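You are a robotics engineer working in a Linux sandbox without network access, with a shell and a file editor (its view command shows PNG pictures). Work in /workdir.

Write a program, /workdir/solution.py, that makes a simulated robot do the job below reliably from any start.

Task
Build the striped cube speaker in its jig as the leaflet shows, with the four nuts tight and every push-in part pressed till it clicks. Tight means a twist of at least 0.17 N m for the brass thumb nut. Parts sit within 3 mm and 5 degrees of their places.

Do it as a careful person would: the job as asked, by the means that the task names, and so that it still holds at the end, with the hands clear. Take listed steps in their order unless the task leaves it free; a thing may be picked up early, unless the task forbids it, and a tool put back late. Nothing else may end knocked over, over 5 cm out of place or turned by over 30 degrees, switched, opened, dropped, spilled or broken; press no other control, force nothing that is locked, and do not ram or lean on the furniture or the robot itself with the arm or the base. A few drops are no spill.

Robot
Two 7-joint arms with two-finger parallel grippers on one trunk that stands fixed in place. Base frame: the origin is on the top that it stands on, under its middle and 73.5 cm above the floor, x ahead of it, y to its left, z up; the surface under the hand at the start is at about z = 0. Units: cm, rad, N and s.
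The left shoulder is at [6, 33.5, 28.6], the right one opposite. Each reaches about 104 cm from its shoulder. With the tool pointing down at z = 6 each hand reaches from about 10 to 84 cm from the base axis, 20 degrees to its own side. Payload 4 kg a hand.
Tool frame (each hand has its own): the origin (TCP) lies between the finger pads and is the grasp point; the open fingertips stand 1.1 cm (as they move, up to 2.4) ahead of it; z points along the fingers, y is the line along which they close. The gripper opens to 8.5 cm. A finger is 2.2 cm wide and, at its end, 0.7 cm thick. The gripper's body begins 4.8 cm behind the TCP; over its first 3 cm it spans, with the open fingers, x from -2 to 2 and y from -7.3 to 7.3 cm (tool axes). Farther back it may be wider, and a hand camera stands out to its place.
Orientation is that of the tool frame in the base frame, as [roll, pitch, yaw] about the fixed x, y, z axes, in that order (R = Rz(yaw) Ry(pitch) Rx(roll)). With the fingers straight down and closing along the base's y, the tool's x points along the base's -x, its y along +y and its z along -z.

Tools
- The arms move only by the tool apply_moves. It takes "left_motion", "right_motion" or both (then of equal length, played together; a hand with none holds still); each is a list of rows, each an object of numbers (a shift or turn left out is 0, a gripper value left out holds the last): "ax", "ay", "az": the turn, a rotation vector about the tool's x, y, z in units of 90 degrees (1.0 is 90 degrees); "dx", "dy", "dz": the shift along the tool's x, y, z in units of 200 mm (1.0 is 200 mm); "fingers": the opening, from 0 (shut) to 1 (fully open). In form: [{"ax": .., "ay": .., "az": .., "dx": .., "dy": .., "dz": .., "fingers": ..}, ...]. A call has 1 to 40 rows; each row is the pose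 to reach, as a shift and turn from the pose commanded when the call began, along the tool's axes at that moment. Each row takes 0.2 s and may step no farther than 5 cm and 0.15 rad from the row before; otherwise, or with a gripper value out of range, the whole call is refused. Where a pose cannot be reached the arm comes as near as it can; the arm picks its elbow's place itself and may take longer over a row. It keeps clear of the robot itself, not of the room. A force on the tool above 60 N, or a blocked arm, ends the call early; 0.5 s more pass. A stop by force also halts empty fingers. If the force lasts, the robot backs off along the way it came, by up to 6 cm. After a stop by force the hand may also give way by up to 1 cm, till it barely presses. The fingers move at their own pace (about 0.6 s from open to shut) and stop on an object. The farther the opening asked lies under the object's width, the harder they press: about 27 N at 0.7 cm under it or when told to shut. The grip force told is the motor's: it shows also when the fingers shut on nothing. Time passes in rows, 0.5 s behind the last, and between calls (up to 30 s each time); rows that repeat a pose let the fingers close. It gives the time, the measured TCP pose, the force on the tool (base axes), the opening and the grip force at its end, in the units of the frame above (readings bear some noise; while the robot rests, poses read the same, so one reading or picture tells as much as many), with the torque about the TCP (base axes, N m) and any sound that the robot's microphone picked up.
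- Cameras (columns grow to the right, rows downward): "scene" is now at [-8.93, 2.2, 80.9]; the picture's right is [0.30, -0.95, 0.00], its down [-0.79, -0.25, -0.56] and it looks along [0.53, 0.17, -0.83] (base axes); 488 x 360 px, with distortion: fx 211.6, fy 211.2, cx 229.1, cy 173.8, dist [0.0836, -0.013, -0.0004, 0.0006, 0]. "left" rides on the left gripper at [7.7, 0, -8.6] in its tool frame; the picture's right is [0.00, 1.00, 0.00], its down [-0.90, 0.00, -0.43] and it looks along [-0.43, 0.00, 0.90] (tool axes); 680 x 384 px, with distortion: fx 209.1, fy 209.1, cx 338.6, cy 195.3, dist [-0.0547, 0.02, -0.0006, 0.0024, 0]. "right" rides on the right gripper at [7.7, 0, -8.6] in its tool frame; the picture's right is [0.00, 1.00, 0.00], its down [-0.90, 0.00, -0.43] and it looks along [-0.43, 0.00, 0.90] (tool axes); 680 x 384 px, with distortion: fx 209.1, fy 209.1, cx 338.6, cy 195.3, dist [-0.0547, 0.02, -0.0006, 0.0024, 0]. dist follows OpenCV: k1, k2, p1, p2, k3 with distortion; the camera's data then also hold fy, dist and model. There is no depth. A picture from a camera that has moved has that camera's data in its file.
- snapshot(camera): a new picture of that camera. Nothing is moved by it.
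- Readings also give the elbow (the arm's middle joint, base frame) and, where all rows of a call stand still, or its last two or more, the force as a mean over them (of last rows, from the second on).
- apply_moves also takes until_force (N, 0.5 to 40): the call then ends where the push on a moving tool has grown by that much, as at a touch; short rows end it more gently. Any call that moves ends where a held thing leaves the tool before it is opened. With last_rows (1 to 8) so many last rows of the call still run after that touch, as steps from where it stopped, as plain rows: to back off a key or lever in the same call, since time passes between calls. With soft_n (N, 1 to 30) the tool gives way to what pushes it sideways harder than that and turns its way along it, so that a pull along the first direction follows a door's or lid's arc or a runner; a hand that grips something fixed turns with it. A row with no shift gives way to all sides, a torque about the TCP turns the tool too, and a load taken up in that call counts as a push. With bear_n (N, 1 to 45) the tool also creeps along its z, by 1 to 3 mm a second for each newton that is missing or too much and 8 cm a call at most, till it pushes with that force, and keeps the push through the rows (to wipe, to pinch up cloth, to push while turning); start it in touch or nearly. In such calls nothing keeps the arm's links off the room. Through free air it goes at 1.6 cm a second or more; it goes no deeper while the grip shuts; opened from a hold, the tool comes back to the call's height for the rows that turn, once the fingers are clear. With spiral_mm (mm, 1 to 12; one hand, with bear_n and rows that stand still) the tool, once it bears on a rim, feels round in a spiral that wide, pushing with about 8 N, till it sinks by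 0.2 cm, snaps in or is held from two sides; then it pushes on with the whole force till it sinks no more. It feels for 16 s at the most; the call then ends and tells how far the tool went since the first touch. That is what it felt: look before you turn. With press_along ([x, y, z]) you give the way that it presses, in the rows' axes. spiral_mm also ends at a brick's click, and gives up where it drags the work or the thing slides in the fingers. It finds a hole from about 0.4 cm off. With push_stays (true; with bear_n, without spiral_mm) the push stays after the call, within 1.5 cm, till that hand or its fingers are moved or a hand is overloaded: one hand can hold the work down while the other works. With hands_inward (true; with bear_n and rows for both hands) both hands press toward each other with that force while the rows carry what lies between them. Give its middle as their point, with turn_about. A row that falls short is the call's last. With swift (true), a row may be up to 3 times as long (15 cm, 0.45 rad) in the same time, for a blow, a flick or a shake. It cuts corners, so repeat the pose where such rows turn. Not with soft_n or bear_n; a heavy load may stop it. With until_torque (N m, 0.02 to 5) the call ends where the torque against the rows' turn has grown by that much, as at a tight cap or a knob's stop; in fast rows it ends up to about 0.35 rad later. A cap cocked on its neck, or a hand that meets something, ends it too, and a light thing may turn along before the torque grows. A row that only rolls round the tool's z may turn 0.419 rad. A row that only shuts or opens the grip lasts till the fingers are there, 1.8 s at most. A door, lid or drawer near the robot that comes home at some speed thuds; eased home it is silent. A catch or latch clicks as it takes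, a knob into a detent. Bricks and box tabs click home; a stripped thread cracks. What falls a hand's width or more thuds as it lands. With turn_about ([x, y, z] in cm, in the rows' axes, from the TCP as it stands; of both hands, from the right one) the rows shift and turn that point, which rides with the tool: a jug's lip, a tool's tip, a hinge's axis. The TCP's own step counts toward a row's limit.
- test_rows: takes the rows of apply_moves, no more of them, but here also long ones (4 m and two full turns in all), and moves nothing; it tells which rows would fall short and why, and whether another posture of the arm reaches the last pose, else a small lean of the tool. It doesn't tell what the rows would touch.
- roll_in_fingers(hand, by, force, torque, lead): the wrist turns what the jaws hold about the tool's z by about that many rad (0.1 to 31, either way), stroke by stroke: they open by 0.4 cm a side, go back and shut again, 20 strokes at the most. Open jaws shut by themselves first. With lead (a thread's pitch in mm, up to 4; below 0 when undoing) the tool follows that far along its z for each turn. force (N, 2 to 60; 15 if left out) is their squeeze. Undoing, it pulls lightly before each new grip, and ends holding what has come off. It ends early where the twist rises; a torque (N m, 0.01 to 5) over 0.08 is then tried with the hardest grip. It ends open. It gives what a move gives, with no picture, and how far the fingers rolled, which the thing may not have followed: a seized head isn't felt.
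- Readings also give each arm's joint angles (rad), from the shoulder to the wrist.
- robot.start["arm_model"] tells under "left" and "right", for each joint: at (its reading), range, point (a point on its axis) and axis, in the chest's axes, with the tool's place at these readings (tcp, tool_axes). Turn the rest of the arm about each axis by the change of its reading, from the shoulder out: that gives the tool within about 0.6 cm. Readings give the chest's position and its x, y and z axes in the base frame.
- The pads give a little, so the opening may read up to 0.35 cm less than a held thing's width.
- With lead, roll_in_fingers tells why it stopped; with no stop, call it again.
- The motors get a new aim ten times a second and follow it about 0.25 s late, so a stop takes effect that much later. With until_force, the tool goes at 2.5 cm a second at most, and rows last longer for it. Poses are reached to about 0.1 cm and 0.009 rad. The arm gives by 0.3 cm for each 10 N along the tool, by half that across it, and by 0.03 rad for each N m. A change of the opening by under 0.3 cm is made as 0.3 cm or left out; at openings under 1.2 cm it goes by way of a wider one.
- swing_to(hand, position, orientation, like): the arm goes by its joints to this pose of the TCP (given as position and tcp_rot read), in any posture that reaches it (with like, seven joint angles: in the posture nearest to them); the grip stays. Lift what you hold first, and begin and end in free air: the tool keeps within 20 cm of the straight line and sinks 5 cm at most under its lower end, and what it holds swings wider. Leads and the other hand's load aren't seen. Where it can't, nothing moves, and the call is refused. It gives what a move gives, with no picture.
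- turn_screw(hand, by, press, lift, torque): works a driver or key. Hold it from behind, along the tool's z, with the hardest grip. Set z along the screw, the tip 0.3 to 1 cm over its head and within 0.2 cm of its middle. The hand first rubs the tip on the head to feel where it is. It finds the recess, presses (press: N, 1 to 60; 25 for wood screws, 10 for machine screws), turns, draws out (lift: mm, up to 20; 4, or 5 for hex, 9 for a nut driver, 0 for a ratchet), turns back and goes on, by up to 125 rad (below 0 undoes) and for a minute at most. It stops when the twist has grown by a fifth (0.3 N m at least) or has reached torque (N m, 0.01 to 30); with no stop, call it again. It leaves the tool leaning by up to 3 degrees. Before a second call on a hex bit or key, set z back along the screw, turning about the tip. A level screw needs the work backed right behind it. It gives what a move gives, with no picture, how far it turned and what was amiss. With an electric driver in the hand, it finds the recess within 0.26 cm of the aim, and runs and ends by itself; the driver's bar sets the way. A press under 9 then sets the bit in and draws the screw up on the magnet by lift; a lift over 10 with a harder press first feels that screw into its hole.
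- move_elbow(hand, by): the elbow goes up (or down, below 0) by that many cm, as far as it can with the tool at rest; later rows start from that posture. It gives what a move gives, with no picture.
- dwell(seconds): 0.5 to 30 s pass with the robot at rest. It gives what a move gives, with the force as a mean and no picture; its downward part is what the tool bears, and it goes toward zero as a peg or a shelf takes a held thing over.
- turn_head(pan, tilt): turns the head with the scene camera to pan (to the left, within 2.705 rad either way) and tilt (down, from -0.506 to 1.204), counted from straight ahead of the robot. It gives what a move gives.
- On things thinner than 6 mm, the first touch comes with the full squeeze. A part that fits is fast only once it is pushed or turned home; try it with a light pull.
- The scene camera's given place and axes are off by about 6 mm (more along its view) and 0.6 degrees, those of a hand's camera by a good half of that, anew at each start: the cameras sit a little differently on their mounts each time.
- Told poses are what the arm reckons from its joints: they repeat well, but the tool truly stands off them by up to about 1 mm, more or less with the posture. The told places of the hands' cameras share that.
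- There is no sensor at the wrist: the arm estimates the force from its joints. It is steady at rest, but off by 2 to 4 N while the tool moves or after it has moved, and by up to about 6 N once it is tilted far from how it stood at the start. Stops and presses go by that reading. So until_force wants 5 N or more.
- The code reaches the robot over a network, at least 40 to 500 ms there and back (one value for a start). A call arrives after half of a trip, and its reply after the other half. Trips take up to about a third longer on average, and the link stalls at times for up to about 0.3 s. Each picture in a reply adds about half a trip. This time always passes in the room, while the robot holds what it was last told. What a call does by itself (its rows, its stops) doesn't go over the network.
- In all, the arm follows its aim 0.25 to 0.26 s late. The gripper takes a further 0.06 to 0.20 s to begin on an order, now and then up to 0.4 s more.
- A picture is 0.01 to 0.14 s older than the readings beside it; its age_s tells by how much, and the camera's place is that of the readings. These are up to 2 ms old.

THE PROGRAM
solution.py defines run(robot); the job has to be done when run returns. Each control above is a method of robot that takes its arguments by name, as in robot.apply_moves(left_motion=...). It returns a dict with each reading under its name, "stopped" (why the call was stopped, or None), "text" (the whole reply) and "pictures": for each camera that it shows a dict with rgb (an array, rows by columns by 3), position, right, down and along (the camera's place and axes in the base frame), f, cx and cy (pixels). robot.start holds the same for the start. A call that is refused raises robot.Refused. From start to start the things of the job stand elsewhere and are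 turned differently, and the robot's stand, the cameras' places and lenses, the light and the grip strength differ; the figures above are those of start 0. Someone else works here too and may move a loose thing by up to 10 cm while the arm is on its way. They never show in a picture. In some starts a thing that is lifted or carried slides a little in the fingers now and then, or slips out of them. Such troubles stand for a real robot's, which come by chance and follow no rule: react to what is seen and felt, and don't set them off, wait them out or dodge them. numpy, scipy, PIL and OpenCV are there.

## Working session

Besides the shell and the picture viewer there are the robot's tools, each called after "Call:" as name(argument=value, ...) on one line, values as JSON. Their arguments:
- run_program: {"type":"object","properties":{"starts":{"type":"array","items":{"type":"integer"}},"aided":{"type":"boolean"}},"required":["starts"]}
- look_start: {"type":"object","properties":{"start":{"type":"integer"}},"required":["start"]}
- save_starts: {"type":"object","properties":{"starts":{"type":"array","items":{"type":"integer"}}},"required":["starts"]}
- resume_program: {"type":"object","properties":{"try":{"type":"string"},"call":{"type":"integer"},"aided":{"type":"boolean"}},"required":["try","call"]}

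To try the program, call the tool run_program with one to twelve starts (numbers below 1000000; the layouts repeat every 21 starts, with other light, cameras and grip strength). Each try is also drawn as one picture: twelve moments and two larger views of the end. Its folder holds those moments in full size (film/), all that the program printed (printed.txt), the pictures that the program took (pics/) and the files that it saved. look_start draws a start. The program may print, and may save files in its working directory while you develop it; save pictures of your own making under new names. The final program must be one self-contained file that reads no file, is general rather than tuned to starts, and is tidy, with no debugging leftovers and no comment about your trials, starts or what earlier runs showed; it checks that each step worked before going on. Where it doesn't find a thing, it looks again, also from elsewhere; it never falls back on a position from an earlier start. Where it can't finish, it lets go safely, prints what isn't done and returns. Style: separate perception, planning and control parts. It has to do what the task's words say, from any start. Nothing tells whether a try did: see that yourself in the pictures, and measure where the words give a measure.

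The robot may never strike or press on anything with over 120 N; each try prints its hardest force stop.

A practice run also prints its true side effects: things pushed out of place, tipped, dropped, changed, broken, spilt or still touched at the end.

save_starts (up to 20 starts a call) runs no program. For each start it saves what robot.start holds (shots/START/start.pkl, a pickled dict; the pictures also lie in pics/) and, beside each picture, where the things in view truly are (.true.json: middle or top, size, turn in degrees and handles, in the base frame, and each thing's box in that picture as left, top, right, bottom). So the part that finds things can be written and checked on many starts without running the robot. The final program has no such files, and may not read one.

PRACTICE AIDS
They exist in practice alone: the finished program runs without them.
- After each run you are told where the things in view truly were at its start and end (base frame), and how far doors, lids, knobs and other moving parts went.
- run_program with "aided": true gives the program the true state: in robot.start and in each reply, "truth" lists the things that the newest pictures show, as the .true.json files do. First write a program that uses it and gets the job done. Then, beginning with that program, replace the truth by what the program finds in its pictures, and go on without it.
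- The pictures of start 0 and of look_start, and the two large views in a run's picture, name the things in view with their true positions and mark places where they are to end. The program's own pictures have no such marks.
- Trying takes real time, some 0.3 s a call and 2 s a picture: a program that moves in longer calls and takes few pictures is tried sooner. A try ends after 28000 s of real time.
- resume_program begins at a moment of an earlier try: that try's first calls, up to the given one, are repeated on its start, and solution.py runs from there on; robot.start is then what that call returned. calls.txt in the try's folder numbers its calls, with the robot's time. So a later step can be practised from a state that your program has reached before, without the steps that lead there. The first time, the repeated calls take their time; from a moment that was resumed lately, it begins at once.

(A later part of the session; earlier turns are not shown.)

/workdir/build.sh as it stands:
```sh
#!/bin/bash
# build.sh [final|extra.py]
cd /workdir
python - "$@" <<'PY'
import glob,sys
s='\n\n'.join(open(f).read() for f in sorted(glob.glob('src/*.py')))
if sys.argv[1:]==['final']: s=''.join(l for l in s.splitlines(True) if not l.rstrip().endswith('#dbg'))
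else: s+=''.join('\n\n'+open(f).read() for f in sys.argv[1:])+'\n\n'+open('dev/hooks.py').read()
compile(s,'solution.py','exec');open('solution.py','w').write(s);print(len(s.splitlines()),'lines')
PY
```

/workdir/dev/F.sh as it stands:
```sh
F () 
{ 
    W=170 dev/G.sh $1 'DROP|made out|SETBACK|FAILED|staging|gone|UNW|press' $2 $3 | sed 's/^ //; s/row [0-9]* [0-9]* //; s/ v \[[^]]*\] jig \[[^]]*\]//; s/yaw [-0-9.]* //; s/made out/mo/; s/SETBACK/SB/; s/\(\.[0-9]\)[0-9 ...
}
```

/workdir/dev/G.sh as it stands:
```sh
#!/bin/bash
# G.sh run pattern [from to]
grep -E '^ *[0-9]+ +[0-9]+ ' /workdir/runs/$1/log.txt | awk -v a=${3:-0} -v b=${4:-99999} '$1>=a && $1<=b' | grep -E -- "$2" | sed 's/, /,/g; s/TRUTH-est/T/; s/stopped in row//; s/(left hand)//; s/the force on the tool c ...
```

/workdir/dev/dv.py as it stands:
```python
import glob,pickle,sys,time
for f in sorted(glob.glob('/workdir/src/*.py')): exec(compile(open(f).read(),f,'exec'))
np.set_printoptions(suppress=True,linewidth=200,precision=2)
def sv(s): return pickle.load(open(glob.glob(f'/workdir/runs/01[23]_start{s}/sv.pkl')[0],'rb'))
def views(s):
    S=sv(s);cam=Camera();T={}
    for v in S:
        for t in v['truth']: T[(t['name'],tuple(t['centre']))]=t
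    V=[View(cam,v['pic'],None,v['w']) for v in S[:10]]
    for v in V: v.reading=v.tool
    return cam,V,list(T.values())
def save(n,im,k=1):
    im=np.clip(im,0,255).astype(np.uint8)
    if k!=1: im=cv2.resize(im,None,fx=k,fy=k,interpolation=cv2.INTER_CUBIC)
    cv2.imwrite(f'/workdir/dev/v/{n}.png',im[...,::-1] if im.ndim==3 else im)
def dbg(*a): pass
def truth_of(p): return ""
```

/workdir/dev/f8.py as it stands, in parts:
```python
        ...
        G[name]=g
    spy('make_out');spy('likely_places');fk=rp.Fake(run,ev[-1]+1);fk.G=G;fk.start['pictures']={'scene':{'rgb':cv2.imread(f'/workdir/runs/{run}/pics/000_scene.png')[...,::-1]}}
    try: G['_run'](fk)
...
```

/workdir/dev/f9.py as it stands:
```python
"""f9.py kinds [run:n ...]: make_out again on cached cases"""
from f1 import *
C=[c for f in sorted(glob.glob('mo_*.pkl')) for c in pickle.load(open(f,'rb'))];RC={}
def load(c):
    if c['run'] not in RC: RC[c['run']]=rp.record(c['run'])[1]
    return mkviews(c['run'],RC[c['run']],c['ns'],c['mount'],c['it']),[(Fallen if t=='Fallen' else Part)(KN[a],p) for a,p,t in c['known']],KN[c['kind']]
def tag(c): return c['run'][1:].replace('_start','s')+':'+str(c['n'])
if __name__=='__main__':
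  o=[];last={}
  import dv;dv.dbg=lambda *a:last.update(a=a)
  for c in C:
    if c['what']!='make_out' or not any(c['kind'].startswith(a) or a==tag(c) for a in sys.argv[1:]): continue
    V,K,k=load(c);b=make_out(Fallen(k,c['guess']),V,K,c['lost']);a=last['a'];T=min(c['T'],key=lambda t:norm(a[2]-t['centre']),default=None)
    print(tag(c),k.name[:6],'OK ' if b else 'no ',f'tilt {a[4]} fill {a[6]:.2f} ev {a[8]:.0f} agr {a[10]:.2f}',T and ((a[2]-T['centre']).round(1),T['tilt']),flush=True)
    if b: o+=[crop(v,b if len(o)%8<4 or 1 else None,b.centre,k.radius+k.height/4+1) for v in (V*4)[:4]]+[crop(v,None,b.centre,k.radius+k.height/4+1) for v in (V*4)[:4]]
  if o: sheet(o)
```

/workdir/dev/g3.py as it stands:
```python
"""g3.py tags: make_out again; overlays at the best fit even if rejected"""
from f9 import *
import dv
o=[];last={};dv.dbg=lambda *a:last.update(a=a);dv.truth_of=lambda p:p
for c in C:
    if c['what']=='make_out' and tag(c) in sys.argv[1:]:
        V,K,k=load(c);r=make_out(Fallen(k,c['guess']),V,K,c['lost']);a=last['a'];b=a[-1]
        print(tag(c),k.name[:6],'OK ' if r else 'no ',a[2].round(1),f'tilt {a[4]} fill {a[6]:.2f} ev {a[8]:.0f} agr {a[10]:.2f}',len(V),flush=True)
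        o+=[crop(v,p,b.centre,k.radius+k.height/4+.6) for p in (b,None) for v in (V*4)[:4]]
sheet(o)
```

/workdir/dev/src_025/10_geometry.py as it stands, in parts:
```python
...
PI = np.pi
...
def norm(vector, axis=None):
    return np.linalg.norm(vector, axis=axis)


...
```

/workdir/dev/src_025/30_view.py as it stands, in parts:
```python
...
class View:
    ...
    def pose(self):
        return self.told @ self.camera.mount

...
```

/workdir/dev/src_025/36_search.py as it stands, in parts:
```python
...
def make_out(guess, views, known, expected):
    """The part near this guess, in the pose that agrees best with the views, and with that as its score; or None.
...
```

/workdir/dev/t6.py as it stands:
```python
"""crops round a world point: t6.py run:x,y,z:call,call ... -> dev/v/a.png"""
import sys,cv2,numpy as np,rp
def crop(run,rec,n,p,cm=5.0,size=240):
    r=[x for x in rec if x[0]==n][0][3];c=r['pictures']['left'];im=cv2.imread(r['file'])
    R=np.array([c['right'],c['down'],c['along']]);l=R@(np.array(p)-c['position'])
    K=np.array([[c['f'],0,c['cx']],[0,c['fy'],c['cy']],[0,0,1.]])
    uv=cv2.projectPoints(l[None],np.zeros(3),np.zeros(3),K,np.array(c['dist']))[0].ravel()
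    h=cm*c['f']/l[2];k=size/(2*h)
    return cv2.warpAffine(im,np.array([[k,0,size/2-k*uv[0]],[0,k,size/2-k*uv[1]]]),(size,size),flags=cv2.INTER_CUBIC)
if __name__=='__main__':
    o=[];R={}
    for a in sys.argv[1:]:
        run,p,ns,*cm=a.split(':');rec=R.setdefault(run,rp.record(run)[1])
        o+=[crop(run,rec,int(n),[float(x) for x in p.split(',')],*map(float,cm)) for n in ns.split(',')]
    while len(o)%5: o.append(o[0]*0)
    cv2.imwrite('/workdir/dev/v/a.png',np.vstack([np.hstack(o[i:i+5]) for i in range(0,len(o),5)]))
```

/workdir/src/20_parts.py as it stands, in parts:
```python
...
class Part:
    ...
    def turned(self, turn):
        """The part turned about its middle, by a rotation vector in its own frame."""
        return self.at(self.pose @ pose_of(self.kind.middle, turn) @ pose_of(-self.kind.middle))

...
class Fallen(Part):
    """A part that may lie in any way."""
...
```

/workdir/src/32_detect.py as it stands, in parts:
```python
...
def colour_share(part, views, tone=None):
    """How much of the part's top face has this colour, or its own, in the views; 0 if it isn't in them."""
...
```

```bash
cd /workdir; W=200 dev/G.sh 026_start72 'made out|staging|SETBACK|DROP|transfer|inspect' 305 440 | cut -c1-170; cat src/25_steps.py
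```

```text
 309 707 DROP port tube at [57.0,9.5,3.8] v 7
 309 707 SETBACK it slipped out of the fingers 
 324 738 made out port tube [55.29,8.92,2.6] tilt 90 fill 0.681 ev 115.456 agree 0.792 T [0.01,-0.02,-0.1] yaw 103.0 tilt 90
 324 738 SETBACK no way to grip it was found 
 337 771 made out port tube [55.29,8.91,2.59] tilt 90 fill 0.646 ev 116.269 agree 0.802 T [0.01,-0.01,-0.09] yaw 103.0 tilt 90
 337 771 SETBACK no way to grip it was found 
 350 804 made out port tube [55.3,8.93,2.59] tilt 90 fill 0.662 ev 112.722 agree 0.781 T [0.0,-0.03,-0.09] yaw 103.0 tilt 90
 350 804 SETBACK no way to grip it was found 
 363 837 made out port tube [55.29,8.92,2.59] tilt 90 fill 0.714 ev 114.476 agree 0.792 T [0.01,-0.02,-0.09] yaw 103.0 tilt 90
 363 837 staging port tube [57.64,9.43,2.59] 90 -> [42.08,25.2,0.99] 90 0.735
 387 891 made out port tube [39.81,24.03,0.97] tilt 90 fill 0.937 ev 185.521 agree 0.840 T [-0.01,-0.03,-0.07] yaw 120.0 tilt 90
 387 891 staging port tube [37.73,22.83,0.97] 90 -> [69.0,31.0,0.0] 0 0.528
 415 957 made out port tube [68.99,30.97,2.45] tilt 0 fill 0.888 ev 218.158 agree 0.981 T [0.01,-0.07,-0.05] yaw 157.0 tilt 180
 415 957 transfer port tube [68.99,30.98] merit 1.494 drop 0.000 turn -1.834 at [0.0,0.0,5.48]
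 436 997 inspect port tube [0.03,-0.05,-0.04] 0.001 agree 0.919 0.906 T [0.08,-0.04,0.04] yaw 141.0 tilt 180
 436 997 transfer birch ring [76.31,9.21] merit 1.199 drop 1.200 turn 0.003 at [-5.34,0.0,3.1]
@dataclass
class Step:
    """One part of the leaflet: its spot in the frame of its host, which is the last plate put on,
    the height over that seat at which it first meets something, and how it is made fast."""
    kind: Kind
    spot: tuple
    entry: float
    fixing: str = "laid"


LEAFLET = [
    Step(AMPLIFIER, (-2.6, 0, 1.0), 0.6, "pushed"),
    Step(BATTERY, (2.6, 0, 1.0), 0.6, "pushed"),
    Step(FELT, (0, 2.3, 1.6), 1.6),
    Step(PORT, (0, -2.6, 1.0), 0.6, "pushed"),
    Step(BIRCH_RING, (0, 0, 1.6), ROD_TOP - 1.6),
    Step(WALNUT_RING, (0, 0, 1.9), ROD_TOP - 3.5),
    Step(BIRCH_RING, (0, 0, 1.9), ROD_TOP - 5.4),
    Step(WALNUT_RING, (0, 0, 1.9), ROD_TOP - 7.3),
    Step(BOARD, (0, 0, 1.9), ROD_TOP - 9.2),
    Step(DRIVER, (0, 0, -1.2), 2.8),
    Step(FRONT, (0, 0, 1.6), ROD_TOP - 10.8),
    *(Step(NUT, (*spot, 1.2), ROD_TOP - 12.0, "screwed") for spot in ROD_SPOTS),
    Step(BUTTON, (0, 4.6, 1.2), 0.8, "pushed"),
    Step(KNOB, (-4.6, 0, 1.2), 0.8, "pushed"),
    Step(KNOB, (4.6, 0, 1.2), 0.8, "pushed"),
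    Step(TWEETER, (0, -4.5, 0.8), 0.4, "pushed"),
    Step(GRILLE, (0, 0, 0.9), 0.3, "pushed"),
]
```

```bash
cd /workdir; ./build.sh dev/e_drop2.py; rm -rf dev/src_027; cp -r src dev/src_027
```

```text
2282 lines
```

Call:
run_program(starts=[76,77,78,79,80], aided=true)

```text
start 76: the program ran to its end; ended at 1764 s after 862 calls; force stops 0; side effects: none; picture: runs/027_start76/film.png
truly, at the start (base frame, cm): felt damper middle [32.2, 20.8, 2.0], turned 180.0 degrees; birch ring middle [98.0, 27.2, 1.0], turned -175.0 degrees; walnut ring middle [83.3, 27.0, 1.0], turned 173.0 degrees; birch ring middle [79.0, 11.8, 1.0], turned 180.0 degrees; walnut ring middle [93.6, 11.1, 1.0], turned 179.0 degrees; birch driver board middle [43.2, 10.5, 0.8], turned 167.0 degrees; white cone driver middle [67.2, 25.6, 1.8], turned -169.0 degrees; walnut front plate middle [27.5, 11.2, 1.0], turned 175.0 degrees; battery pack middle [51.4, 21.9, 1.1], turned -167.0 degrees; amplifier module middle [42.3, 24.7, 1.1], turned -159.0 degrees; port tube middle [37.9, 26.1, 2.4], turned 180.0 degrees; brass thumb nut middle [48.9, 30.0, 0.7], turned 169.0 degrees; brass thumb nut middle [45.2, 36.0, 0.7], turned 160.0 degrees; brass thumb nut middle [38.3, 32.2, 0.7], turned -165.0 degrees; brass thumb nut middle [32.0, 33.8, 0.7], turned 175.0 degrees; copper dome tweeter middle [37.6, 36.4, 0.9], turned -175.0 degrees
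truly, at the end (base frame, cm): birch ring middle [62.1, 12.0, 6.3], turned 180.0 degrees; walnut ring middle [62.1, 12.0, 4.4], turned 180.0 degrees; birch ring middle [62.0, 12.0, 2.6], turned 180.0 degrees; walnut ring middle [62.1, 12.0, 8.2], turned 180.0 degrees; birch driver board middle [62.1, 12.0, 10.0], turned 180.0 degrees; walnut front plate middle [62.1, 12.0, 11.8], turned 180.0 degrees; brass thumb nut middle [57.5, 7.4, 13.2], turned 86.0 degrees; brass thumb nut middle [66.7, 16.6, 13.2], turned 85.0 degrees; brass thumb nut middle [57.5, 16.6, 13.2], turned 87.0 degrees; brass thumb nut middle [66.7, 7.4, 13.2], turned 96.0 degrees; copper dome tweeter middle [62.1, 7.5, 12.5], turned 169.0 degrees; aluminium knob middle [66.7, 12.0, 12.8], turned 150.0 degrees; aluminium knob middle [57.5, 12.1, 12.8], turned -159.0 degrees; power button middle [62.1, 16.6, 12.7], turned -175.0 degrees; round grille middle [62.1, 12.0, 12.3], turned 165.0 degrees; walnut speaker back middle [62.1, 12.0, 6.4], turned 180.0 degrees

start 77: the program ran to its end; ended at 1059 s after 495 calls; force stops 0; side effects: none; picture: runs/027_start77/film.png
truly, at the start (base frame, cm): felt damper middle [28.8, 20.6, 2.0], turned -153.0 degrees; birch ring middle [92.7, 27.1, 1.0], turned 165.0 degrees; walnut ring middle [76.2, 30.2, 1.0], turned 173.0 degrees; birch ring middle [76.5, 9.6, 1.0], turned 180.0 degrees; walnut ring middle [95.0, 11.6, 1.0], turned 175.0 degrees; birch driver board middle [36.8, 8.6, 0.8], turned 171.0 degrees; white cone driver middle [63.8, 24.4, 1.8], turned -144.0 degrees; walnut front plate middle [21.8, 10.4, 1.0], turned -175.0 degrees; battery pack middle [46.8, 24.3, 1.1], turned -176.0 degrees; amplifier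 module middle [36.8, 27.0, 1.1], turned -175.0 degrees; port tube middle [34.3, 21.5, 2.4], turned 171.0 degrees; brass thumb nut middle [45.4, 34.1, 0.7], turned 160.0 degrees; brass thumb nut middle [41.8, 23.4, 0.7], turned 176.0 degrees; brass thumb nut middle [39.8, 32.9, 0.7], turned -157.0 degrees; brass thumb nut middle [30.5, 34.2, 0.7], turned 152.0 degrees; copper dome tweeter middle [20.7, 26.4, 0.9], turned 172.0 degrees
truly, at the end (base frame, cm): felt damper middle [57.0, 14.3, 3.6], turned -171.0 degrees; birch ring middle [57.0, 12.0, 6.4], turned -180.0 degrees; walnut ring middle [57.0, 11.9, 4.5], turned -180.0 degrees; birch ring middle [57.0, 11.9, 2.6], turned -180.0 degrees; walnut ring middle [57.1, 12.0, 8.3], turned -180.0 degrees; birch driver board middle [47.9, 6.6, 5.5], turned -180.0 degrees; white cone driver middle [65.5, 33.8, 1.8], turned -149.0 degrees; walnut front plate middle [21.8, 10.4, 1.0], turned -175.0 degrees; battery pack middle [59.6, 12.0, 2.1], turned 179.0 degrees; amplifier module middle [54.4, 12.0, 2.1], turned 0.0 degrees; port tube middle [57.0, 9.4, 3.4], turned 122.0 degrees; brass thumb nut middle [45.4, 34.1, 0.7], turned 160.0 degrees; brass thumb nut middle [41.8, 23.4, 0.7], turned 176.0 degrees; brass thumb nut middle [39.8, 32.9, 0.7], turned -157.0 degrees; brass thumb nut middle [30.5, 34.2, 0.7], turned 152.0 degrees; copper dome tweeter middle [20.7, 26.4, 0.9], turned 172.0 degrees
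Stopped at the driver board: the fingers met something on their way down.
Not done: driver board, cone driver, front plate, thumb nut, thumb nut, thumb nut, thumb nut, button, knob, knob, tweeter, grille

start 78: the program ran to its end; ended at 2339 s after 1199 calls; force stops 0; side effects: none; picture: runs/027_start78/film.png
truly, at the start (base frame, cm): felt damper middle [29.5, 24.1, 2.0], turned -178.0 degrees; birch ring middle [98.1, 27.8, 1.0], turned -166.0 degrees; walnut ring middle [79.5, 28.1, 1.0], turned 180.0 degrees; birch ring middle [79.9, 13.3, 1.0], turned 175.0 degrees; walnut ring middle [97.0, 12.1, 1.0], turned 170.0 degrees; birch driver board middle [47.5, 13.4, 0.8], turned 179.0 degrees; white cone driver middle [66.9, 27.3, 1.8], turned -165.0 degrees; walnut front plate middle [25.9, 13.8, 1.0], turned 171.0 degrees; battery pack middle [49.8, 25.2, 1.1], turned -172.0 degrees; amplifier module middle [45.3, 26.3, 1.1], turned -175.0 degrees; port tube middle [39.4, 24.5, 2.4], turned 164.0 degrees; brass thumb nut middle [48.9, 31.6, 0.7], turned -175.0 degrees; brass thumb nut middle [43.8, 32.2, 0.7], turned -165.0 degrees; brass thumb nut middle [38.3, 35.5, 0.7], turned -168.0 degrees; brass thumb nut middle [38.8, 29.9, 0.7], turned -161.0 degrees; copper dome tweeter middle [30.4, 35.1, 0.9], turned -147.0 degrees
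truly, at the end (base frame, cm): birch ring middle [62.1, 12.0, 6.3], turned 180.0 degrees; walnut ring middle [62.1, 12.0, 4.4], turned 180.0 degrees; birch ring middle [62.1, 12.0, 2.6], turned -180.0 degrees; walnut ring middle [62.1, 11.9, 8.2], turned 180.0 degrees; birch driver board middle [62.1, 12.0, 10.0], turned 180.0 degrees; walnut front plate middle [62.1, 12.0, 11.8], turned -180.0 degrees; brass thumb nut middle [66.6, 16.5, 13.2], turned 100.0 degrees; brass thumb nut middle [57.4, 7.4, 13.2], turned 114.0 degrees; brass thumb nut middle [66.6, 7.3, 13.2], turned -144.0 degrees; brass thumb nut middle [57.4, 16.6, 13.2], turned 116.0 degrees; copper dome tweeter middle [62.1, 7.5, 12.5], turned -21.0 degrees; aluminium knob middle [57.5, 12.0, 12.8], turned -152.0 degrees; aluminium knob middle [66.7, 12.0, 12.8], turned 163.0 degrees; power button middle [62.1, 16.6, 12.7], turned -174.0 degrees; round grille middle [62.1, 12.0, 12.3], turned 175.0 degrees; walnut speaker back middle [62.0, 11.9, 6.4], turned 180.0 degrees

start 79: the program ran to its end; ended at 1819 s after 878 calls; force stops 0; side effects: cs button on the floor; picture: runs/027_start79/film.png
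truly, at the start (base frame, cm): felt damper middle [26.6, 32.0, 2.0], turned -163.0 degrees; birch ring middle [96.4, 28.8, 1.0], turned 156.0 degrees; walnut ring middle [79.4, 28.0, 1.0], turned 172.0 degrees; birch ring middle [75.8, 11.6, 1.0], turned 176.0 degrees; walnut ring middle [95.8, 12.8, 1.0], turned 179.0 degrees; birch driver board middle [38.5, 11.8, 0.8], turned -176.0 degrees; white cone driver middle [61.5, 26.1, 1.8], turned 150.0 degrees; walnut front plate middle [19.5, 10.1, 1.0], turned 175.0 degrees; battery pack middle [44.0, 23.6, 1.1], turned -174.0 degrees; amplifier module middle [48.2, 18.8, 1.1], turned -176.0 degrees; port tube middle [39.4, 23.4, 2.4], turned -169.0 degrees; brass thumb nut middle [45.0, 33.7, 0.7], turned -167.0 degrees; brass thumb nut middle [39.3, 29.2, 0.7], turned -171.0 degrees; brass thumb nut middle [33.8, 34.5, 0.7], turned 155.0 degrees; brass thumb nut middle [40.0, 33.6, 0.7], turned 164.0 degrees; copper dome tweeter middle [18.9, 25.0, 0.9], turned 158.0 degrees
truly, at the end (base frame, cm): birch ring middle [56.9, 12.1, 6.3], turned -180.0 degrees; walnut ring middle [57.0, 12.1, 4.5], turned -180.0 degrees; birch ring middle [57.0, 12.1, 2.6], turned -180.0 degrees; walnut ring middle [57.0, 12.1, 8.2], turned -180.0 degrees; birch driver board middle [57.0, 12.1, 10.0], turned -180.0 degrees; white cone driver middle [57.0, 12.2, 9.8], turned 158.0 degrees; walnut front plate middle [57.0, 12.1, 11.8], turned -180.0 degrees; brass thumb nut middle [52.4, 7.5, 13.2], turned 113.0 degrees; brass thumb nut middle [52.4, 16.7, 13.2], turned 173.0 degrees; brass thumb nut middle [61.6, 7.5, 13.2], turned 77.0 degrees; brass thumb nut middle [61.6, 16.7, 13.2], turned 91.0 degrees; copper dome tweeter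 middle [18.9, 25.0, 0.9], turned 158.0 degrees; aluminium knob middle [15.9, 20.9, 0.8], turned -161.0 degrees; aluminium knob middle [15.0, 34.2, 0.8], turned -147.0 degrees; round grille middle [51.1, 25.9, 0.6], turned 177.0 degrees; walnut speaker back middle [57.0, 12.1, 6.4], turned -180.0 degrees
Stopped at the button: it wasn't found.
Not done: button, knob, knob, tweeter, grille

start 80: the program ran to its end; ended at 1673 s after 700 calls; force stops 0; side effects: none; picture: runs/027_start80/film.png
truly, at the start (base frame, cm): felt damper middle [36.6, 23.1, 2.0], turned -178.0 degrees; birch ring middle [102.4, 28.8, 1.0], turned 171.0 degrees; walnut ring middle [83.9, 28.1, 1.0], turned -174.0 degrees; birch ring middle [84.7, 8.7, 1.0], turned -174.0 degrees; walnut ring middle [100.3, 13.7, 1.0], turned 172.0 degrees; birch driver board middle [53.2, 12.1, 0.8], turned -179.0 degrees; white cone driver middle [72.1, 24.2, 1.8], turned -176.0 degrees; walnut front plate middle [28.0, 13.9, 1.0], turned -179.0 degrees; battery pack middle [65.9, 33.5, 1.1], turned 163.0 degrees; amplifier module middle [46.9, 22.1, 1.1], turned -168.0 degrees; port tube middle [48.7, 29.7, 2.4], turned -166.0 degrees; brass thumb nut middle [53.4, 25.7, 0.7], turned -162.0 degrees; brass thumb nut middle [39.7, 17.9, 0.7], turned 151.0 degrees; brass thumb nut middle [48.1, 35.8, 0.7], turned -148.0 degrees; brass thumb nut middle [44.4, 30.8, 0.7], turned 175.0 degrees; copper dome tweeter middle [38.3, 29.0, 0.9], turned 170.0 degrees
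truly, at the end (base frame, cm): felt damper middle [36.6, 23.1, 2.0], turned -178.0 degrees; birch ring middle [102.4, 28.8, 1.0], turned 171.0 degrees; walnut ring middle [83.9, 28.1, 1.0], turned -174.0 degrees; birch ring middle [84.7, 8.7, 1.0], turned -174.0 degrees; walnut ring middle [100.3, 13.7, 1.0], turned 172.0 degrees; birch driver board middle [53.2, 12.1, 0.8], turned -179.0 degrees; white cone driver middle [72.1, 24.2, 1.8], turned -176.0 degrees; walnut front plate middle [28.0, 13.9, 1.0], turned -179.0 degrees; battery pack middle [65.9, 33.5, 1.1], turned 163.0 degrees; amplifier module middle [72.1, 30.2, 1.1], turned -180.0 degrees; port tube middle [48.7, 29.7, 2.4], turned -166.0 degrees; brass thumb nut middle [53.4, 26.1, 0.7], turned -152.0 degrees; brass thumb nut middle [39.7, 17.9, 0.7], turned 151.0 degrees; brass thumb nut middle [48.1, 35.8, 0.7], turned -148.0 degrees; brass thumb nut middle [44.4, 30.8, 0.7], turned 175.0 degrees; copper dome tweeter middle [38.3, 29.0, 0.9], turned 170.0 degrees
Stopped at the amplifier: no way to grip it was found.
Not done: amplifier, battery, felt damper, port tube, birch ring, walnut ring, birch ring, walnut ring, driver board, cone driver, front plate, thumb nut, thumb
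```

```bash
cd /workdir; source dev/F.sh; F 027_start77 380 | tail -14; echo; F 027_start80 | head -24; echo; F 027_start79 640| head -8; cat src/50_reach.py | sed -n 60,138p
```

```text
393 gone [('cone driver',[63.7,24.4])] 1.0 0.0
419 DROP driver board at [55.7,11.6,15.2] v 6
435 mo driver board [47.8,6.7,5.4] tilt 58 fill 0.4 ev 290.4 agree 0.6 T [0.0,-0.1,0.0] tilt 58
435 staging driver board [48.5,6.8,5.0] 58 -> [39.4,11.0,3.3] 34 0.7
439 SB the fingers met something on their way down 
453 mo driver board [47.8,6.6,5.5] tilt 58 fill 0.5 ev 809.8 agree 0.9 T [0.0,-0.0,-0.0] tilt 58
453 staging driver board [48.5,6.6,5.1] 58 -> [39.4,11.0,3.3] 34 0.7
457 SB the fingers met something on their way down 
471 mo driver board [47.8,6.5,5.5] tilt 58 fill 0.5 ev 844.8 agree 0.9 T [0.0,0.0,-0.0] tilt 58
471 staging driver board [48.5,6.6,5.0] 58 -> [32.4,24.0,3.3] 34 0.6
475 SB the fingers met something on their way down 
489 mo driver board [47.8,6.6,5.5] tilt 58 fill 0.4 ev 854.6 agree 0.9 T [0.0,-0.0,-0.0] tilt 58
489 staging driver board [48.5,6.6,5.0] 58 -> [32.4,24.0,3.3] 34 0.6
493 SB the fingers met something on their way down 

39 DROP amplifier at [53.3,18.8,12.1] v 12
55 mo amplifier [57.4,22.3,1.1] tilt 180 fill 0.7 ev 111.9 agree 0.7 T [-0.3,-0.4,-0.0] tilt 0
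55 staging amplifier [57.4,22.3,2.2] 180 -> [33.9,33.5,2.3] 90 0.6
81 mo amplifier [35.8,34.4,1.1] tilt 180 fill 0.7 ev 120.7 agree 0.7 T [0.1,-0.0,-0.0] tilt 180
81 staging amplifier [35.8,34.4,2.2] 180 -> [72.0,34.1,2.2] 90 0.4
110 mo amplifier [71.9,30.3,1.1] tilt 180 fill 0.7 ev 144.2 agree 0.8 T [0.0,0.0,-0.0] tilt 180
110 staging amplifier [71.9,30.3,2.2] 180 -> [33.9,33.5,2.2] 90 0.6
136 mo amplifier [30.1,31.4,1.1] tilt 180 fill 0.7 ev 118.7 agree 0.7 T [0.2,0.0,-0.0] tilt 180
136 staging amplifier [30.1,31.4,2.2] 180 -> [72.0,34.1,2.2] 90 0.4
162 mo amplifier [71.9,30.0,1.1] tilt 180 fill 0.7 ev 131.2 agree 0.8 T [0.1,0.0,-0.0] tilt 180
162 staging amplifier [71.9,30.0,2.2] 180 -> [33.9,33.5,2.2] 90 0.6
186 mo amplifier [30.2,31.5,1.1] tilt 180 fill 0.7 ev 115.9 agree 0.7 T [0.1,-0.0,-0.0] tilt 180
186 staging amplifier [30.2,31.5,2.2] 180 -> [72.0,34.1,2.2] 90 0.4
199 SB no way to grip it was found 
226 mo amplifier [71.9,29.7,1.1] tilt 180 fill 0.7 ev 129.0 agree 0.8 T [0.1,-0.0,-0.0] tilt 180
226 staging amplifier [71.9,29.7,2.2] 180 -> [72.0,34.1,2.2] 90 0.4
253 mo amplifier [71.9,30.1,1.1] tilt 180 fill 0.7 ev 139.0 agree 0.8 T [0.1,-0.0,-0.0] tilt 180
253 staging amplifier [71.9,30.1,2.2] 180 -> [33.9,33.5,2.2] 90 0.6
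280 mo amplifier [30.3,31.4,1.1] tilt 180 fill 0.7 ev 121.6 agree 0.7 T [0.2,-0.0,-0.0] tilt 180
280 staging amplifier [30.3,31.4,2.2] 180 -> [72.0,34.1,2.2] 90 0.4
306 mo amplifier [72.0,30.0,1.1] tilt 180 fill 0.7 ev 137.8 agree 0.8 T [0.0,-0.0,-0.0] tilt 180
306 staging amplifier [72.0,30.0,2.2] 180 -> [72.0,34.1,2.2] 90 0.4
332 mo amplifier [71.9,30.0,1.1] tilt 180 fill 0.7 ev 139.1 agree 0.8 T [0.1,-0.0,-0.0] tilt 180
332 staging amplifier [71.9,30.0,2.2] 180 -> [33.9,33.5,2.2] 90 0.6

642 DROP thumb nut at [49.3,26.0,3.8] v 16
658 mo thumb nut [49.0,26.3,1.9] tilt 1 fill 0.7 ev 102.8 agree 0.7 T [-0.0,-0.0,0.0] tilt 0
707 DROP button at [58.2,28.4,15.1] v 9
750 SB it wasn't found 
792 SB it wasn't found 
833 SB it wasn't found 
875 SB it wasn't found 
    return np.array([norm(wrist[:2]), azimuth, tool[2, 3], azimuth - (azimuth - yaw) % (2 * PI), *lean])


def arc_between(start, goal):
    """The way from start to goal round the shoulder, as a function of its share from 0 to 1."""
    first, last = polar(start), polar(goal)

    def pose_at(share):
        radius, azimuth, z, yaw, *lean = first + share * (last - first)
        tool = tool_pose((0, 0, z), yaw, lean)
        tool[:2, 3] = SHOULDER[:2] + radius * np.array([np.cos(azimuth), np.sin(azimuth)]) + WRIST_TO_TCP * tool[:2, 2]
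        return tool
    return pose_at


def line_between(start, goal):
    step = inverse(start) @ goal
    return lambda share: start @ pose_of(share * step[:3, 3], share * turn_of(step))


def column_planes(hull, up):
    """The faces of a hull and all that lies over it, scaled so that they tell level distances."""
    planes = np.unique(ConvexHull(np.vstack([hull, hull + 40 * up])).equations.round(5), axis=0)
    return planes / np.maximum(norm(np.cross(planes[:, :3], up), 1), 0.05)[:, None]


@lru_cache(maxsize=512)
def hand_planes(opening, up):
    return [column_planes(hull, np.array(up)) for hull in hand_hulls(opening)]


def clearance(tool, opening, obstacles, load=None):
    """The level gap that the hand, and its load, keeps from the obstacles when it comes down to this pose."""
    local = apply(inverse(tool), obstacles)
    local = local[(abs(local[:, :2]) < 16).all(1)]
    local = np.vstack([local.T, np.ones(len(local))])
    bodies = hand_planes(round(opening, 2), tuple(tool[2, :3].round(2)))
    if load is not None:
        bodies = bodies + [column_planes(load, tool[2, :3])]
    return min((planes @ local).max(0).min(initial=9.0) for planes in bodies)


def fits_room(tool, opening):
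    """Whether the hand keeps off the table, the leaflets and the arm's own column."""
    hulls = [apply(tool, hull) for hull in hand_hulls(opening)]
    points = np.vstack(hulls)
    low = points[points[:, 2] < 30]
    return (np.vstack(hulls[2:])[:, 2].min() > 0.4 and low[:, 1].min(initial=9) > LEAFLET_SIDE
            and norm(low[:, :2] - SHOULDER[:2], 1).min(initial=9) > COLUMN_RADIUS)


def route(start, goal, opening, obstacles, load=None):
    """Ways up, across and down, no higher than it takes to pass over the obstacles.
    A load is carried low for as long as it can be."""
    def passes(tool):
        return (clearance(shifted(tool, -1.0 * UP), opening, obstacles, load) > 0.8
                and (load is None or apply(tool, load)[:, 2].min() > 0.5))

    def crossing(z):
        """The level way at this height, and the share of it that is clear."""
        ends = [end if end[2, 3] == z and norm(wrist_of(end)) < FARTHEST else
                within_reach(shifted(end, (z - end[2, 3]) * UP)) for end in (start, goal)]
        way, shares = arc_between(*ends), np.linspace(0, 1, 26)
        blocked = (index for index, share in enumerate(shares) if not passes(way(share)))
        return way, shares[max(next(blocked, len(shares)) - 1, 0)]

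    lowest = max(start[2, 3], goal[2, 3])
    for top in np.arange(lowest, max(40, lowest + 1), 1.5):
        high, clear = crossing(top)
        if clear == 1:
            break
    stations, best_saving = [high(0)], 1.5
    for z in np.arange(start[2, 3] + 1, top - 3, 1.5) if load is not None else ():
        low, clear = crossing(z)
        share = clear - 1.5 / max(gap_between(start, goal), 1)
        if share * (top - z) > best_saving:
            stations, best_saving = [low(0), low(share), high(share)], share * (top - z)
    stations = [start, *stations, high(1), goal]
    return [arc_between(*pair) for pair in zip(stations, stations[1:])]
```

```bash
cd /workdir; W=200 dev/G.sh 027_start77 '.' 435 441 | cut -c1-170; cd dev; (python f8.py 027_start77 | tail -1) & (timeout 200 python - <<'E'
import re
s=open('f8.py').read().replace("ev[-1]+1","140")
import sys;sys.argv=['f8','027_start80'];exec(s)
E
) ; wait
```

```text
 435 923 made out driver board [47.83,6.79,5.43] tilt 58 fill 0.499 ev 290.435 agree 0.635 T [0.07,-0.19,0.07] yaw -179.0 tilt 58
 435 923 staging driver board [48.51,6.81,5.01] 58 -> [39.44,11.0,3.33] 34 0.726
 436 930 # apply 21 [44.51,10.64,14.63] w 4.640 F [0.4,0.7,0.5] T 0.220 
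 437 932 # apply 2 [44.44,10.68,12.88] w 4.640 F [0.7,0.1,-0.8] T 0.080 
 438 933 # apply 3 [46.24,10.73,9.2] w 4.640 F [0.3,1.8,0.1] T -0.020 
 439 934 # apply 6 until_f=6.0 [46.24,10.73,9.16] w 4.640 F [0.4,0.8,-0.5] T 0.140 2 : FORCE
 439 934 SETBACK the fingers met something on their way down 
 440 936 # apply 4 [45.18,10.59,11.46] w 4.640 F [0.7,1.3,-1.1] T 0.030 
 441 938 # apply 9 [45.46,9.03,18.48] w 4.640 F [-0.6,0.0,-1.3] T 0.140 
027_start80 8 140
027_start77 24 490
```

```bash
cd /workdir/dev; cat ../src/60_arm.py | sed -n 1,150p; python t6.py 027_start80:57.7,22.7,1.1:49,51,53,55,75:3.5 027_start77:47.8,6.7,5.4:429,431,433,435,425:9
```

```text
# ======================================================================================
# Control: the arm's moves.
# ======================================================================================

ROW_SHIFT, ROW_TURN, ROW_ROLL, ROWS_PER_CALL = 3.0, 0.09, 0.15, 21
SLOW = 0.9  # cm a row, close to things
TOUCH = 6.0  # N


class Setback(Exception):
    """A step didn't go as planned, and is to be taken up afresh."""


TROUBLES = (Setback, ArithmeticError, LookupError, RuntimeError, ValueError, cv2.error)  # the others: a fit broke down


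def sample_way(way, row_shift=ROW_SHIFT):
    """Poses along a way, one for each row, that start and end gently."""
    marks = [way(share) for share in np.linspace(0, 1, 13)]
    steps = [inverse(before) @ after for before, after in zip(marks, marks[1:])]
    rows = 12 * max(max(norm(step[:3, 3]) / row_shift, norm(turn_of(step)) / ROW_TURN) for step in steps)
    if rows < 0.003:
        return []
    shares = np.linspace(0, 1, int(np.ceil(rows)) + 1)[1:]
    return [way(share * share * (3 - 2 * share)) for share in shares]


def row_for(step, opening):
    """The row of apply_moves for a move given in the tool's frame."""
    values = np.round([*step[:3, 3] / 20, *turn_of(step) / (PI / 2)], 6)
    row = dict(zip(("dx", "dy", "dz", "ax", "ay", "az"), values.tolist()))
    if opening is not None:
        row["fingers"] = float(np.clip(opening / FULL_OPENING, 0, 1))
    return row


class Arm:
    """One arm, its latest readings and all sounds heard in its calls."""

    def __init__(self, robot, side):
        self.robot, self.side, self.reply = robot, side, robot.start
        self.sounds = []

    def reading(self, name):
        return self.reply[f"{self.side}_{name}"]

    @property
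    def pose(self):
        return pose_of(self.reading("position"), Rotation.from_euler("xyz", self.reading("tcp_rot")).as_rotvec())

    @property
    def opening(self):
        return self.reading("opening")

    @property
    def squeezing(self):
        return self.reading("grasp_force") > 1.5

    def grips(self, width):
        return self.squeezing and -0.9 < self.opening - width < 0.45

    def heard(self, words, since):
        return any(word in sound for sound in self.sounds[since:] for word in words)

    def call(self, control, **arguments):
        """Calls one of the robot's controls, and tells why it was stopped, if it was."""
        try:
            self.reply = getattr(self.robot, control)(**arguments)
        except self.robot.Refused as refusal:
            raise Setback(f"the robot refused a move: {refusal}") from refusal
        self.sounds.append(str(self.reply.get("heard") or ""))
        return self.reply["stopped"]

    def play(self, poses, opening=None, **options):
        """Moves through the poses; tells why it stopped short, if it did."""
        start = self.pose
        for first in range(0, len(poses), ROWS_PER_CALL):
            batch = poses[first:first + ROWS_PER_CALL]
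            if len(batch) > 8 and not options:
                self.raise_elbow()
            rows = [row_for(inverse(start) @ pose, opening) for pose in batch]
            stopped = self.call("apply_moves", **{f"{self.side}_motion": rows}, **options)
            if stopped:
                return stopped
            start = batch[-1]
        return None

    def follow(self, ways, opening=None, row_shift=ROW_SHIFT, leeway=0.5):
        """A move through free space, made good if it ends short of its goal by more than the leeway."""
        goal = ways[-1](1.0)
        for _ in range(3):
            poses = [pose for way in ways for pose in sample_way(way, row_shift)]
            stopped = self.play(poses + [goal], opening)
            miss = norm((goal - self.pose)[:3, 3])
            if not stopped and miss < leeway:
                return
            if stopped or miss > 3:
                break
            ways = [line_between(self.pose, goal)]
        raise Setback(f"a move ended {miss:.1f} cm short; {stopped or 'out of reach'}")

    def move_straight(self, goal, opening=None, row_shift=ROW_SHIFT):
        self.follow([line_between(self.pose, goal)], opening, row_shift)

    def rise(self, height, row_shift=SLOW):
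        self.move_straight(shifted(self.pose, height * UP), None, row_shift)

    def draw_back(self, length):
        """Draws the empty fingers back along their own axis, as far as the arm reaches."""
        goal = self.pose @ pose_of((0, 0, -length))
        for _ in range(3):
            self.play(sample_way(line_between(self.pose, goal), SLOW) + [goal])
            if norm((goal - self.pose)[:3, 3]) < 0.5:
                break

    def feel(self, goal, row_shift=0.45):
        """Moves straight and slowly towards the goal; True if it touched something on the way."""
        way = line_between(self.pose, goal)
        count = int(np.ceil(norm((goal - self.pose)[:3, 3]) / row_shift + 1e-6))
        return bool(self.play([way(share) for share in np.linspace(0, 1, count + 1)[1:]], until_force=TOUCH))

    def set_fingers(self, opening):
        self.play([self.pose], opening)

    def bear_down(self, force, poses=None, **options):
        """Pushes straight down with this force, standing still or through the poses."""
        down = -self.pose[2, :3]
        return self.play(poses or [self.pose] * 6, bear_n=force, press_along=down.tolist(), **options)

    def roll(self, angle, opening, **options):
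        """Sets the fingers, then turns about the tool's axis; tells why it stopped short, if it did."""
        turns = np.linspace(0, angle, int(np.ceil(abs(angle) / ROW_ROLL)) + 1)
        rows = [row_for(flat_pose(0, 0, 0, turn), opening) for turn in (*turns, angle)]
        return self.call("apply_moves", **{f"{self.side}_motion": rows}, **options)

    def swing(self, goal, like):
        orientation = Rotation.from_matrix(goal[:3, :3]).as_euler("xyz")
        self.call("swing_to", hand=self.side, position=goal[:3, 3].tolist(), orientation=orientation.tolist(),
                  like=[float(angle) for angle in like])

    def raise_elbow(self):
        """The elbow drifts sideways in long moves; this brings it back up, with the tool at rest."""
        if abs(self.reading("joint angles")[2]) > 0.6:
            self.call("move_elbow", hand=self.side, by=30)

    @property
    def wound_up(self):
        """Whether the wrist has turned over or has run to its stop."""
        joints = self.reading("joint angles")
        return abs(joints[4]) > 1.8 or abs(joints[6]) > 3.0Traceback (most recent call last):
  File "/workdir/dev/t6.py", line 14, in <module>
    o+=[crop(run,rec,int(n),[float(x) for x in p.split(',')],*map(float,cm)) for n in ns.split(',')]
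        ~~~~^^^^^^^^^^^^^^^^^^^^^^^^^^^^^^^^^^^^^^^^^^^^^^^^^^^^^^^^^^^^^^^^
  File "/workdir/dev/t6.py", line 4, in crop
    r=[x for x in rec if x[0]==n][0][3];c=r['pictures']['left'];im=cv2.imread(r['file'])
                                          ~~~~~~~~~~~~~^^^^^^^^
KeyError: 'left'
```

```bash
cd /workdir/dev; python g3.py 27s80:55 27s80:81 27s80:110
```

```text
27s80:55 amplif OK  [57.4 22.4  1.1] tilt 180 fill 0.79 ev 112 agr 0.72 4
27s80:81 amplif OK  [35.9 34.5  1.1] tilt 180 fill 0.70 ev 121 agr 0.79 4
27s80:110 amplif OK  [71.9 30.4  1.1] tilt 180 fill 0.73 ev 144 agr 0.81 4
```

View /workdir/dev/v/a.png

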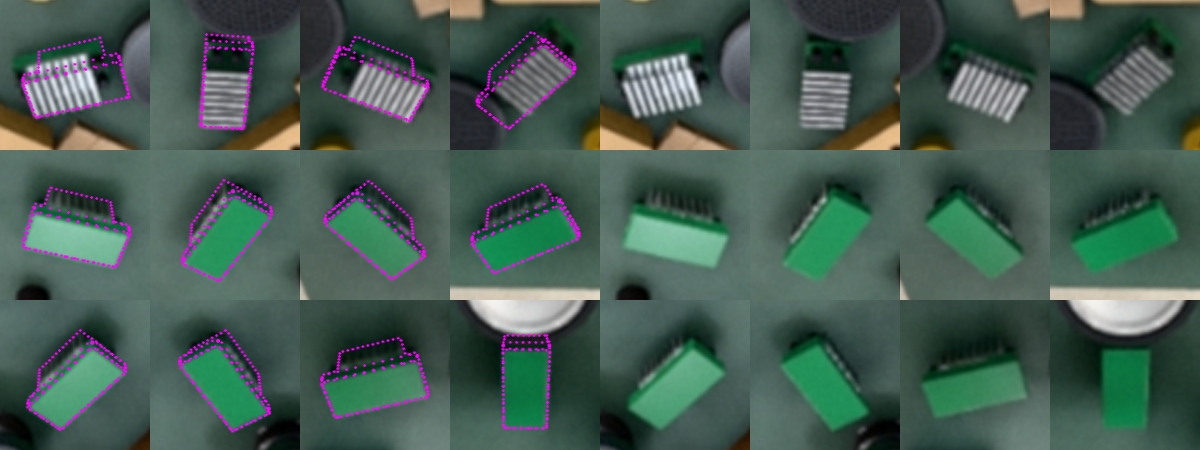

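```bash
cd /workdir; sed -n 46,116p src/32_detect.py; cat src/15_hand.py
```

```text
            mask &= ~view.silhouette(part)

    def layer(self, z):
        if z not in self.layers:
            points = np.stack([self.x, self.y, np.full_like(self.x, z)], -1)
            self.layers[z] = []
            for view in self.views:
                pixels, sight = view.project(points), view.eye - points
                distance = norm(sight, -1)
                weight = np.clip(sight[..., 2] / distance - 0.5, 0, 1) * (25 / distance) ** 2
                self.layers[z].append((view.sample(view.tone, pixels), pixels, weight.astype(np.float32)))
        return [(tones, weight * View.sample(mask, pixels, cv2.INTER_NEAREST))
                for (tones, pixels, weight), mask in zip(self.layers[z], self.open)]

    def share(self, z, tone):
        """The share of the views in which each cell has that colour; and whether it is seen."""
        if (z, tone) not in self.maps:
            layer = self.layer(z)
            total = sum(weight for _, weight in layer)
            hits = sum(likeness(tones, tone) * weight for tones, weight in layer)
            self.maps[z, tone] = (hits / (total + 1e-9)).astype(np.float32), (total > 0.01).astype(np.float32)
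        return self.maps[z, tone]

    def scores(self, kind):
        """For each cell the best score of the kind standing there, and its yaw."""
        span = np.arange(-np.ceil((kind.radius + 2.2) / CELL), np.ceil((kind.radius + 2.2) / CELL) + 1) * CELL
        x, y = np.meshgrid(span, span)
        yaws = np.arange(-0.5, 0.5, 1 / 16) * min(kind.period, PI / 2 if kind.half[0] == kind.half[1] else PI)
        best, best_yaw = np.zeros(self.x.shape), np.zeros(self.x.shape)
        for yaw in yaws if kind.period else [0.0]:
            score = np.ones(self.x.shape)
            for region, tone, present in kind.looks:
                kernel = region(x * np.cos(yaw) + y * np.sin(yaw), y * np.cos(yaw) - x * np.sin(yaw)).astype(np.float32)
                kernel /= kernel.sum()
                share, seen = self.share(kind.height, tone)
                hits, seen = (cv2.filter2D(layer, -1, kernel, borderType=cv2.BORDER_CONSTANT) for layer in (share, seen))
                mean = np.clip((hits if present else seen - hits) / np.maximum(seen, 0.6), 0, 1)
                score *= mean
            best_yaw[score > best] = yaw
            best = np.maximum(best, score)
        return best, best_yaw

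    def covered(self, part, margin):
        local = apply(inverse(part.pose), np.stack([self.x, self.y, 0 * self.x], -1))
        return outline_distance(part.kind, local) < margin

    def find(self, kind, count, least=0.15):
        """The best places for up to `count` parts of this kind, clear of the known parts."""
        score, yaw = self.scores(kind)
        score[(self.y < NEAREST_Y) | (self.x > FARTHEST_X)] = 0
        found = []
        for part in self.taken:
            score[self.covered(part, 0.7 * min(kind.half))] = 0
        while len(found) < count and score.max() > least:
            cell = np.unravel_index(score.argmax(), score.shape)
            found.append(Part(kind, flat_pose(self.x[cell], self.y[cell], 0, yaw[cell]), score[cell]))
            score[self.covered(found[-1], 0.7 * min(kind.half))] = 0
        return found


def colour_share(part, views, tone=None):
    """How much of the part's top face has this colour, or its own, in the views; 0 if it isn't in them."""
    region, own_tone, _ = part.kind.looks[0]
    grid = corners(*[np.linspace(-1, 1, 21) * half for half in part.kind.half], [part.kind.height])
    points = apply(part.pose, grid[region(grid[:, 0], grid[:, 1])])
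    hits = []
    for view in views:
        pixels = view.project(points)
        hits += list(likeness(view.sample(view.tone, pixels[None])[0], tone or own_tone)[view.shows(pixels)])
    return np.sum(hits) / max(len(hits), 0.3 * len(points))
# ======================================================================================
# The shape of the hand, in the tool frame.
# ======================================================================================

FULL_OPENING = 8.5
FINGER_HALF_WIDTH = 1.1
CAMERA_IN_TOOL = pose_of((7.69, 0, -8.69), (0, -0.4454, 0)) @ flat_pose(0, 0, 0, PI / 2)


def tip_reach(opening):
    """How far the fingertips stand ahead of the TCP: they swing on an arc."""
    return np.sqrt(5.715 ** 2 - (opening / 2 - 0.5) ** 2) - 3.21


def finger_hulls(opening):
    """Convex hulls round the fingertips, the fingers, their links and the palm."""
    half, tip = opening / 2, tip_reach(opening)
    across = (-FINGER_HALF_WIDTH, FINGER_HALF_WIDTH)
    fingertip = corners(across, (half, half + 0.7), (tip - 0.6, tip))
    finger = corners(across, (half, half + 1.25), (tip - 3.9, tip - 0.6))
    links = np.vstack([corners((-1.95, 1.95), (half - 0.1, half + 3.1), [tip - 4.0]),
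                       corners((-1.95, 1.95), (0.5, 7.4), [-6.5])])
    palm = corners((-2, 2), (0, 3.75), (-4.7, -6.5))
    return [hull * (1, side, 1) for hull in (fingertip, finger, links, palm) for side in (1, -1)]


def hand_hulls(opening):
    """The fingers' hulls and those of the body, its plug, the camera and the wrist."""
    angles = np.arange(8) * PI / 4 + PI / 8
    body = np.array([(4.1 * np.cos(a), 4.1 * np.sin(a), z) for a in angles for z in (-7.8, -14)])
    plug = corners((-5.4, -3), (-1.5, 1.5), (-7.8, -14))
    camera = apply(CAMERA_IN_TOOL, corners((-2.3, 2.3), (-2.3, 2.3), (0.2, -3)))
    wrist = np.vstack([corners((-4.7, 4.7), (-4.7, 4.7), (-14, -35)), corners([10], (-4.5, 4.5), (-16, -22))])
    return finger_hulls(opening) + [body, plug, camera, wrist]
```

```bash
cd /workdir/dev; cat > g8.py <<'E'
from f9 import *
import dv
L=[];ee=dv.edge_evidence
def spy(p,V):
    s=ee(p,V);L.append((p,s));return s
dv.edge_evidence=spy
for c in C:
    if c['what']!='make_out' or not any(c['kind'].startswith(a) for a in sys.argv[1:]): continue
    V,K,k=load(c);L.clear();b=make_out(Fallen(k,c['guess']),V,K,c['lost'])
    if not b: continue
    T=min(c['T'],key=lambda t:norm(b.centre-t['centre']),default=None);o=[]
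    for lo,hi in ((.7,2),(-.7,.7),(-2,-.7)):
        q=max((x for x in L if lo<x[0].pose[2,2]<=hi),key=lambda x:x[0].score,default=None)
        if q: o.append(f'{q[0].score:.0f} ({colour_share(q[0] if lo>-1 else q[0].turned((0,PI,0)),V):.2f})')
    print(tag(c),k.name[:5],T and T['tilt'],*o,flush=True)
E
python g8.py ampl tweet
```

```text
21s1:62 ampli 0 95 (0.97) 50 (0.70) 62 (0.87)
21s7:62 ampli 45 107 (0.68) 56 (0.75) 40 (0.80)
21s7:88 ampli 90 49 (0.61) 79 (0.51) 47 (0.51)
22s44:58 ampli 0 123 (0.98) 78 (0.96) 46 (0.87)
22s46:1308 tweet 0 8 (0.00) 25 (0.00) 7 (0.00)
22s46:1355 tweet 0 4 (1.00) 28 (0.88) 9 (1.00)
22s46:1367 tweet 0 11 (0.99) 31 (0.86) 13 (1.00)
22s46:1398 tweet 0 11 (0.99) 34 (0.92) 12 (0.99)
22s46:1410 tweet 0 18 (0.93) 28 (1.00) 11 (1.00)
22s46:1460 tweet 0 35 (0.92) -1 (0.18) 6 (0.00)
22s46:1480 tweet 0 17 (0.95) 32 (0.93) 9 (1.00)
22s46:1492 tweet 0 12 (0.99) 31 (0.89) 14 (1.00)
22s46:1554 tweet 0 11 (0.99) 29 (1.00) 11 (1.00)
22s46:1580 tweet 0 10 (1.00) 35 (1.00) 13 (1.00)
22s46:1607 tweet 0 16 (1.00) 31 (1.00) 19 (1.00)
22s46:1618 tweet 0 11 (0.95) 27 (0.97) 11 (1.00)
22s46:1684 tweet 0 12 (1.00) 31 (0.99) 17 (1.00)
22s46:1696 tweet 0 10 (0.96) 29 (0.97) 12 (0.98)
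22s46:1735 tweet 0 13 (0.61) 24 (0.00) 8 (0.00)
22s46:1745 tweet 0 24 (0.66) -2 (0.24) -1 (0.25)
22s48:58 ampli 0 102 (1.00) 28 (0.35) 67 (0.86)
22s48:1411 tweet 0 -3 (0.25) 23 (0.25) 5 (0.25)
26s71:55 ampli 0 92 (0.86) 49 (0.76) 10 (0.72)
27s77:54 ampli 90 40 (0.61) 102 (0.60) 43 (0.62)
27s77:78 ampli 90 54 (0.67) 153 (0.45) 43 (0.61)
27s77:104 ampli 0 134 (0.93) 39 (0.19) 66 (0.81)
27s80:55 ampli 0 109 (1.00) 44 (0.57) 112 (0.86)
27s80:81 ampli 180 18 (0.00) 4 (0.00) 121 (0.00)
27s80:110 ampli 180 53 (0.00) 18 (0.00) 144 (0.00)
27s80:136 ampli 180 19 (0.00) 28 (0.00) 119 (0.00)
```

```bash
cd /workdir/dev; python g3.py 22s46:1367 22s46:1460 22s46:1745 22s48:1411; source F.sh; cd ..; F 022_start46 1250 1500 | head
```

```text
22s46:1367 tweete OK  [33.5 19.9  0.9] tilt 90 fill 0.89 ev 31 agr 0.57 4
22s46:1460 tweete OK  [33.4 19.9  0.9] tilt 0 fill 0.26 ev 35 agr 0.59 4
22s46:1745 tweete OK  [30.8 29.7  1. ] tilt 22 fill 0.28 ev 24 agr 0.64 4
22s48:1411 tweete OK  [63.7  5.4  0.9] tilt 90 fill 0.36 ev 23 agr 0.52 4
1250 mo knob [42.1,12.7,0.9] tilt 90 fill 0.7 ev 82.0 agree 0.7 
1250 staging knob [42.0,13.5,0.9] 90 -> [65.3,32.6,1.0] 90 0.7
1252 SB it isn't where it was
1266 mo knob [42.1,12.7,0.9] tilt 90 fill 0.7 ev 81.2 agree 0.7 
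1266 staging knob [42.0,13.5,0.9] 90 -> [65.6,33.6,0.9] 90 0.7
1270 SB the fingers met something on their way down
1270 FAILED knob the fingers met something on their way down
1270 staging tweeter [24.7,36.5,-0.0] 0 -> [36.0,33.5,0.0] 0 2.8
1293 DROP tweeter at [56.9,7.3,14.2] [([56.9,7.6,12.6],'tilt',0)]
1308 mo tweeter [42.1,12.7,1.1] tilt 94 fill 0.7 ev 32.5 agree 0.6 T [14.8,-5.4,11.4] tilt 0
```

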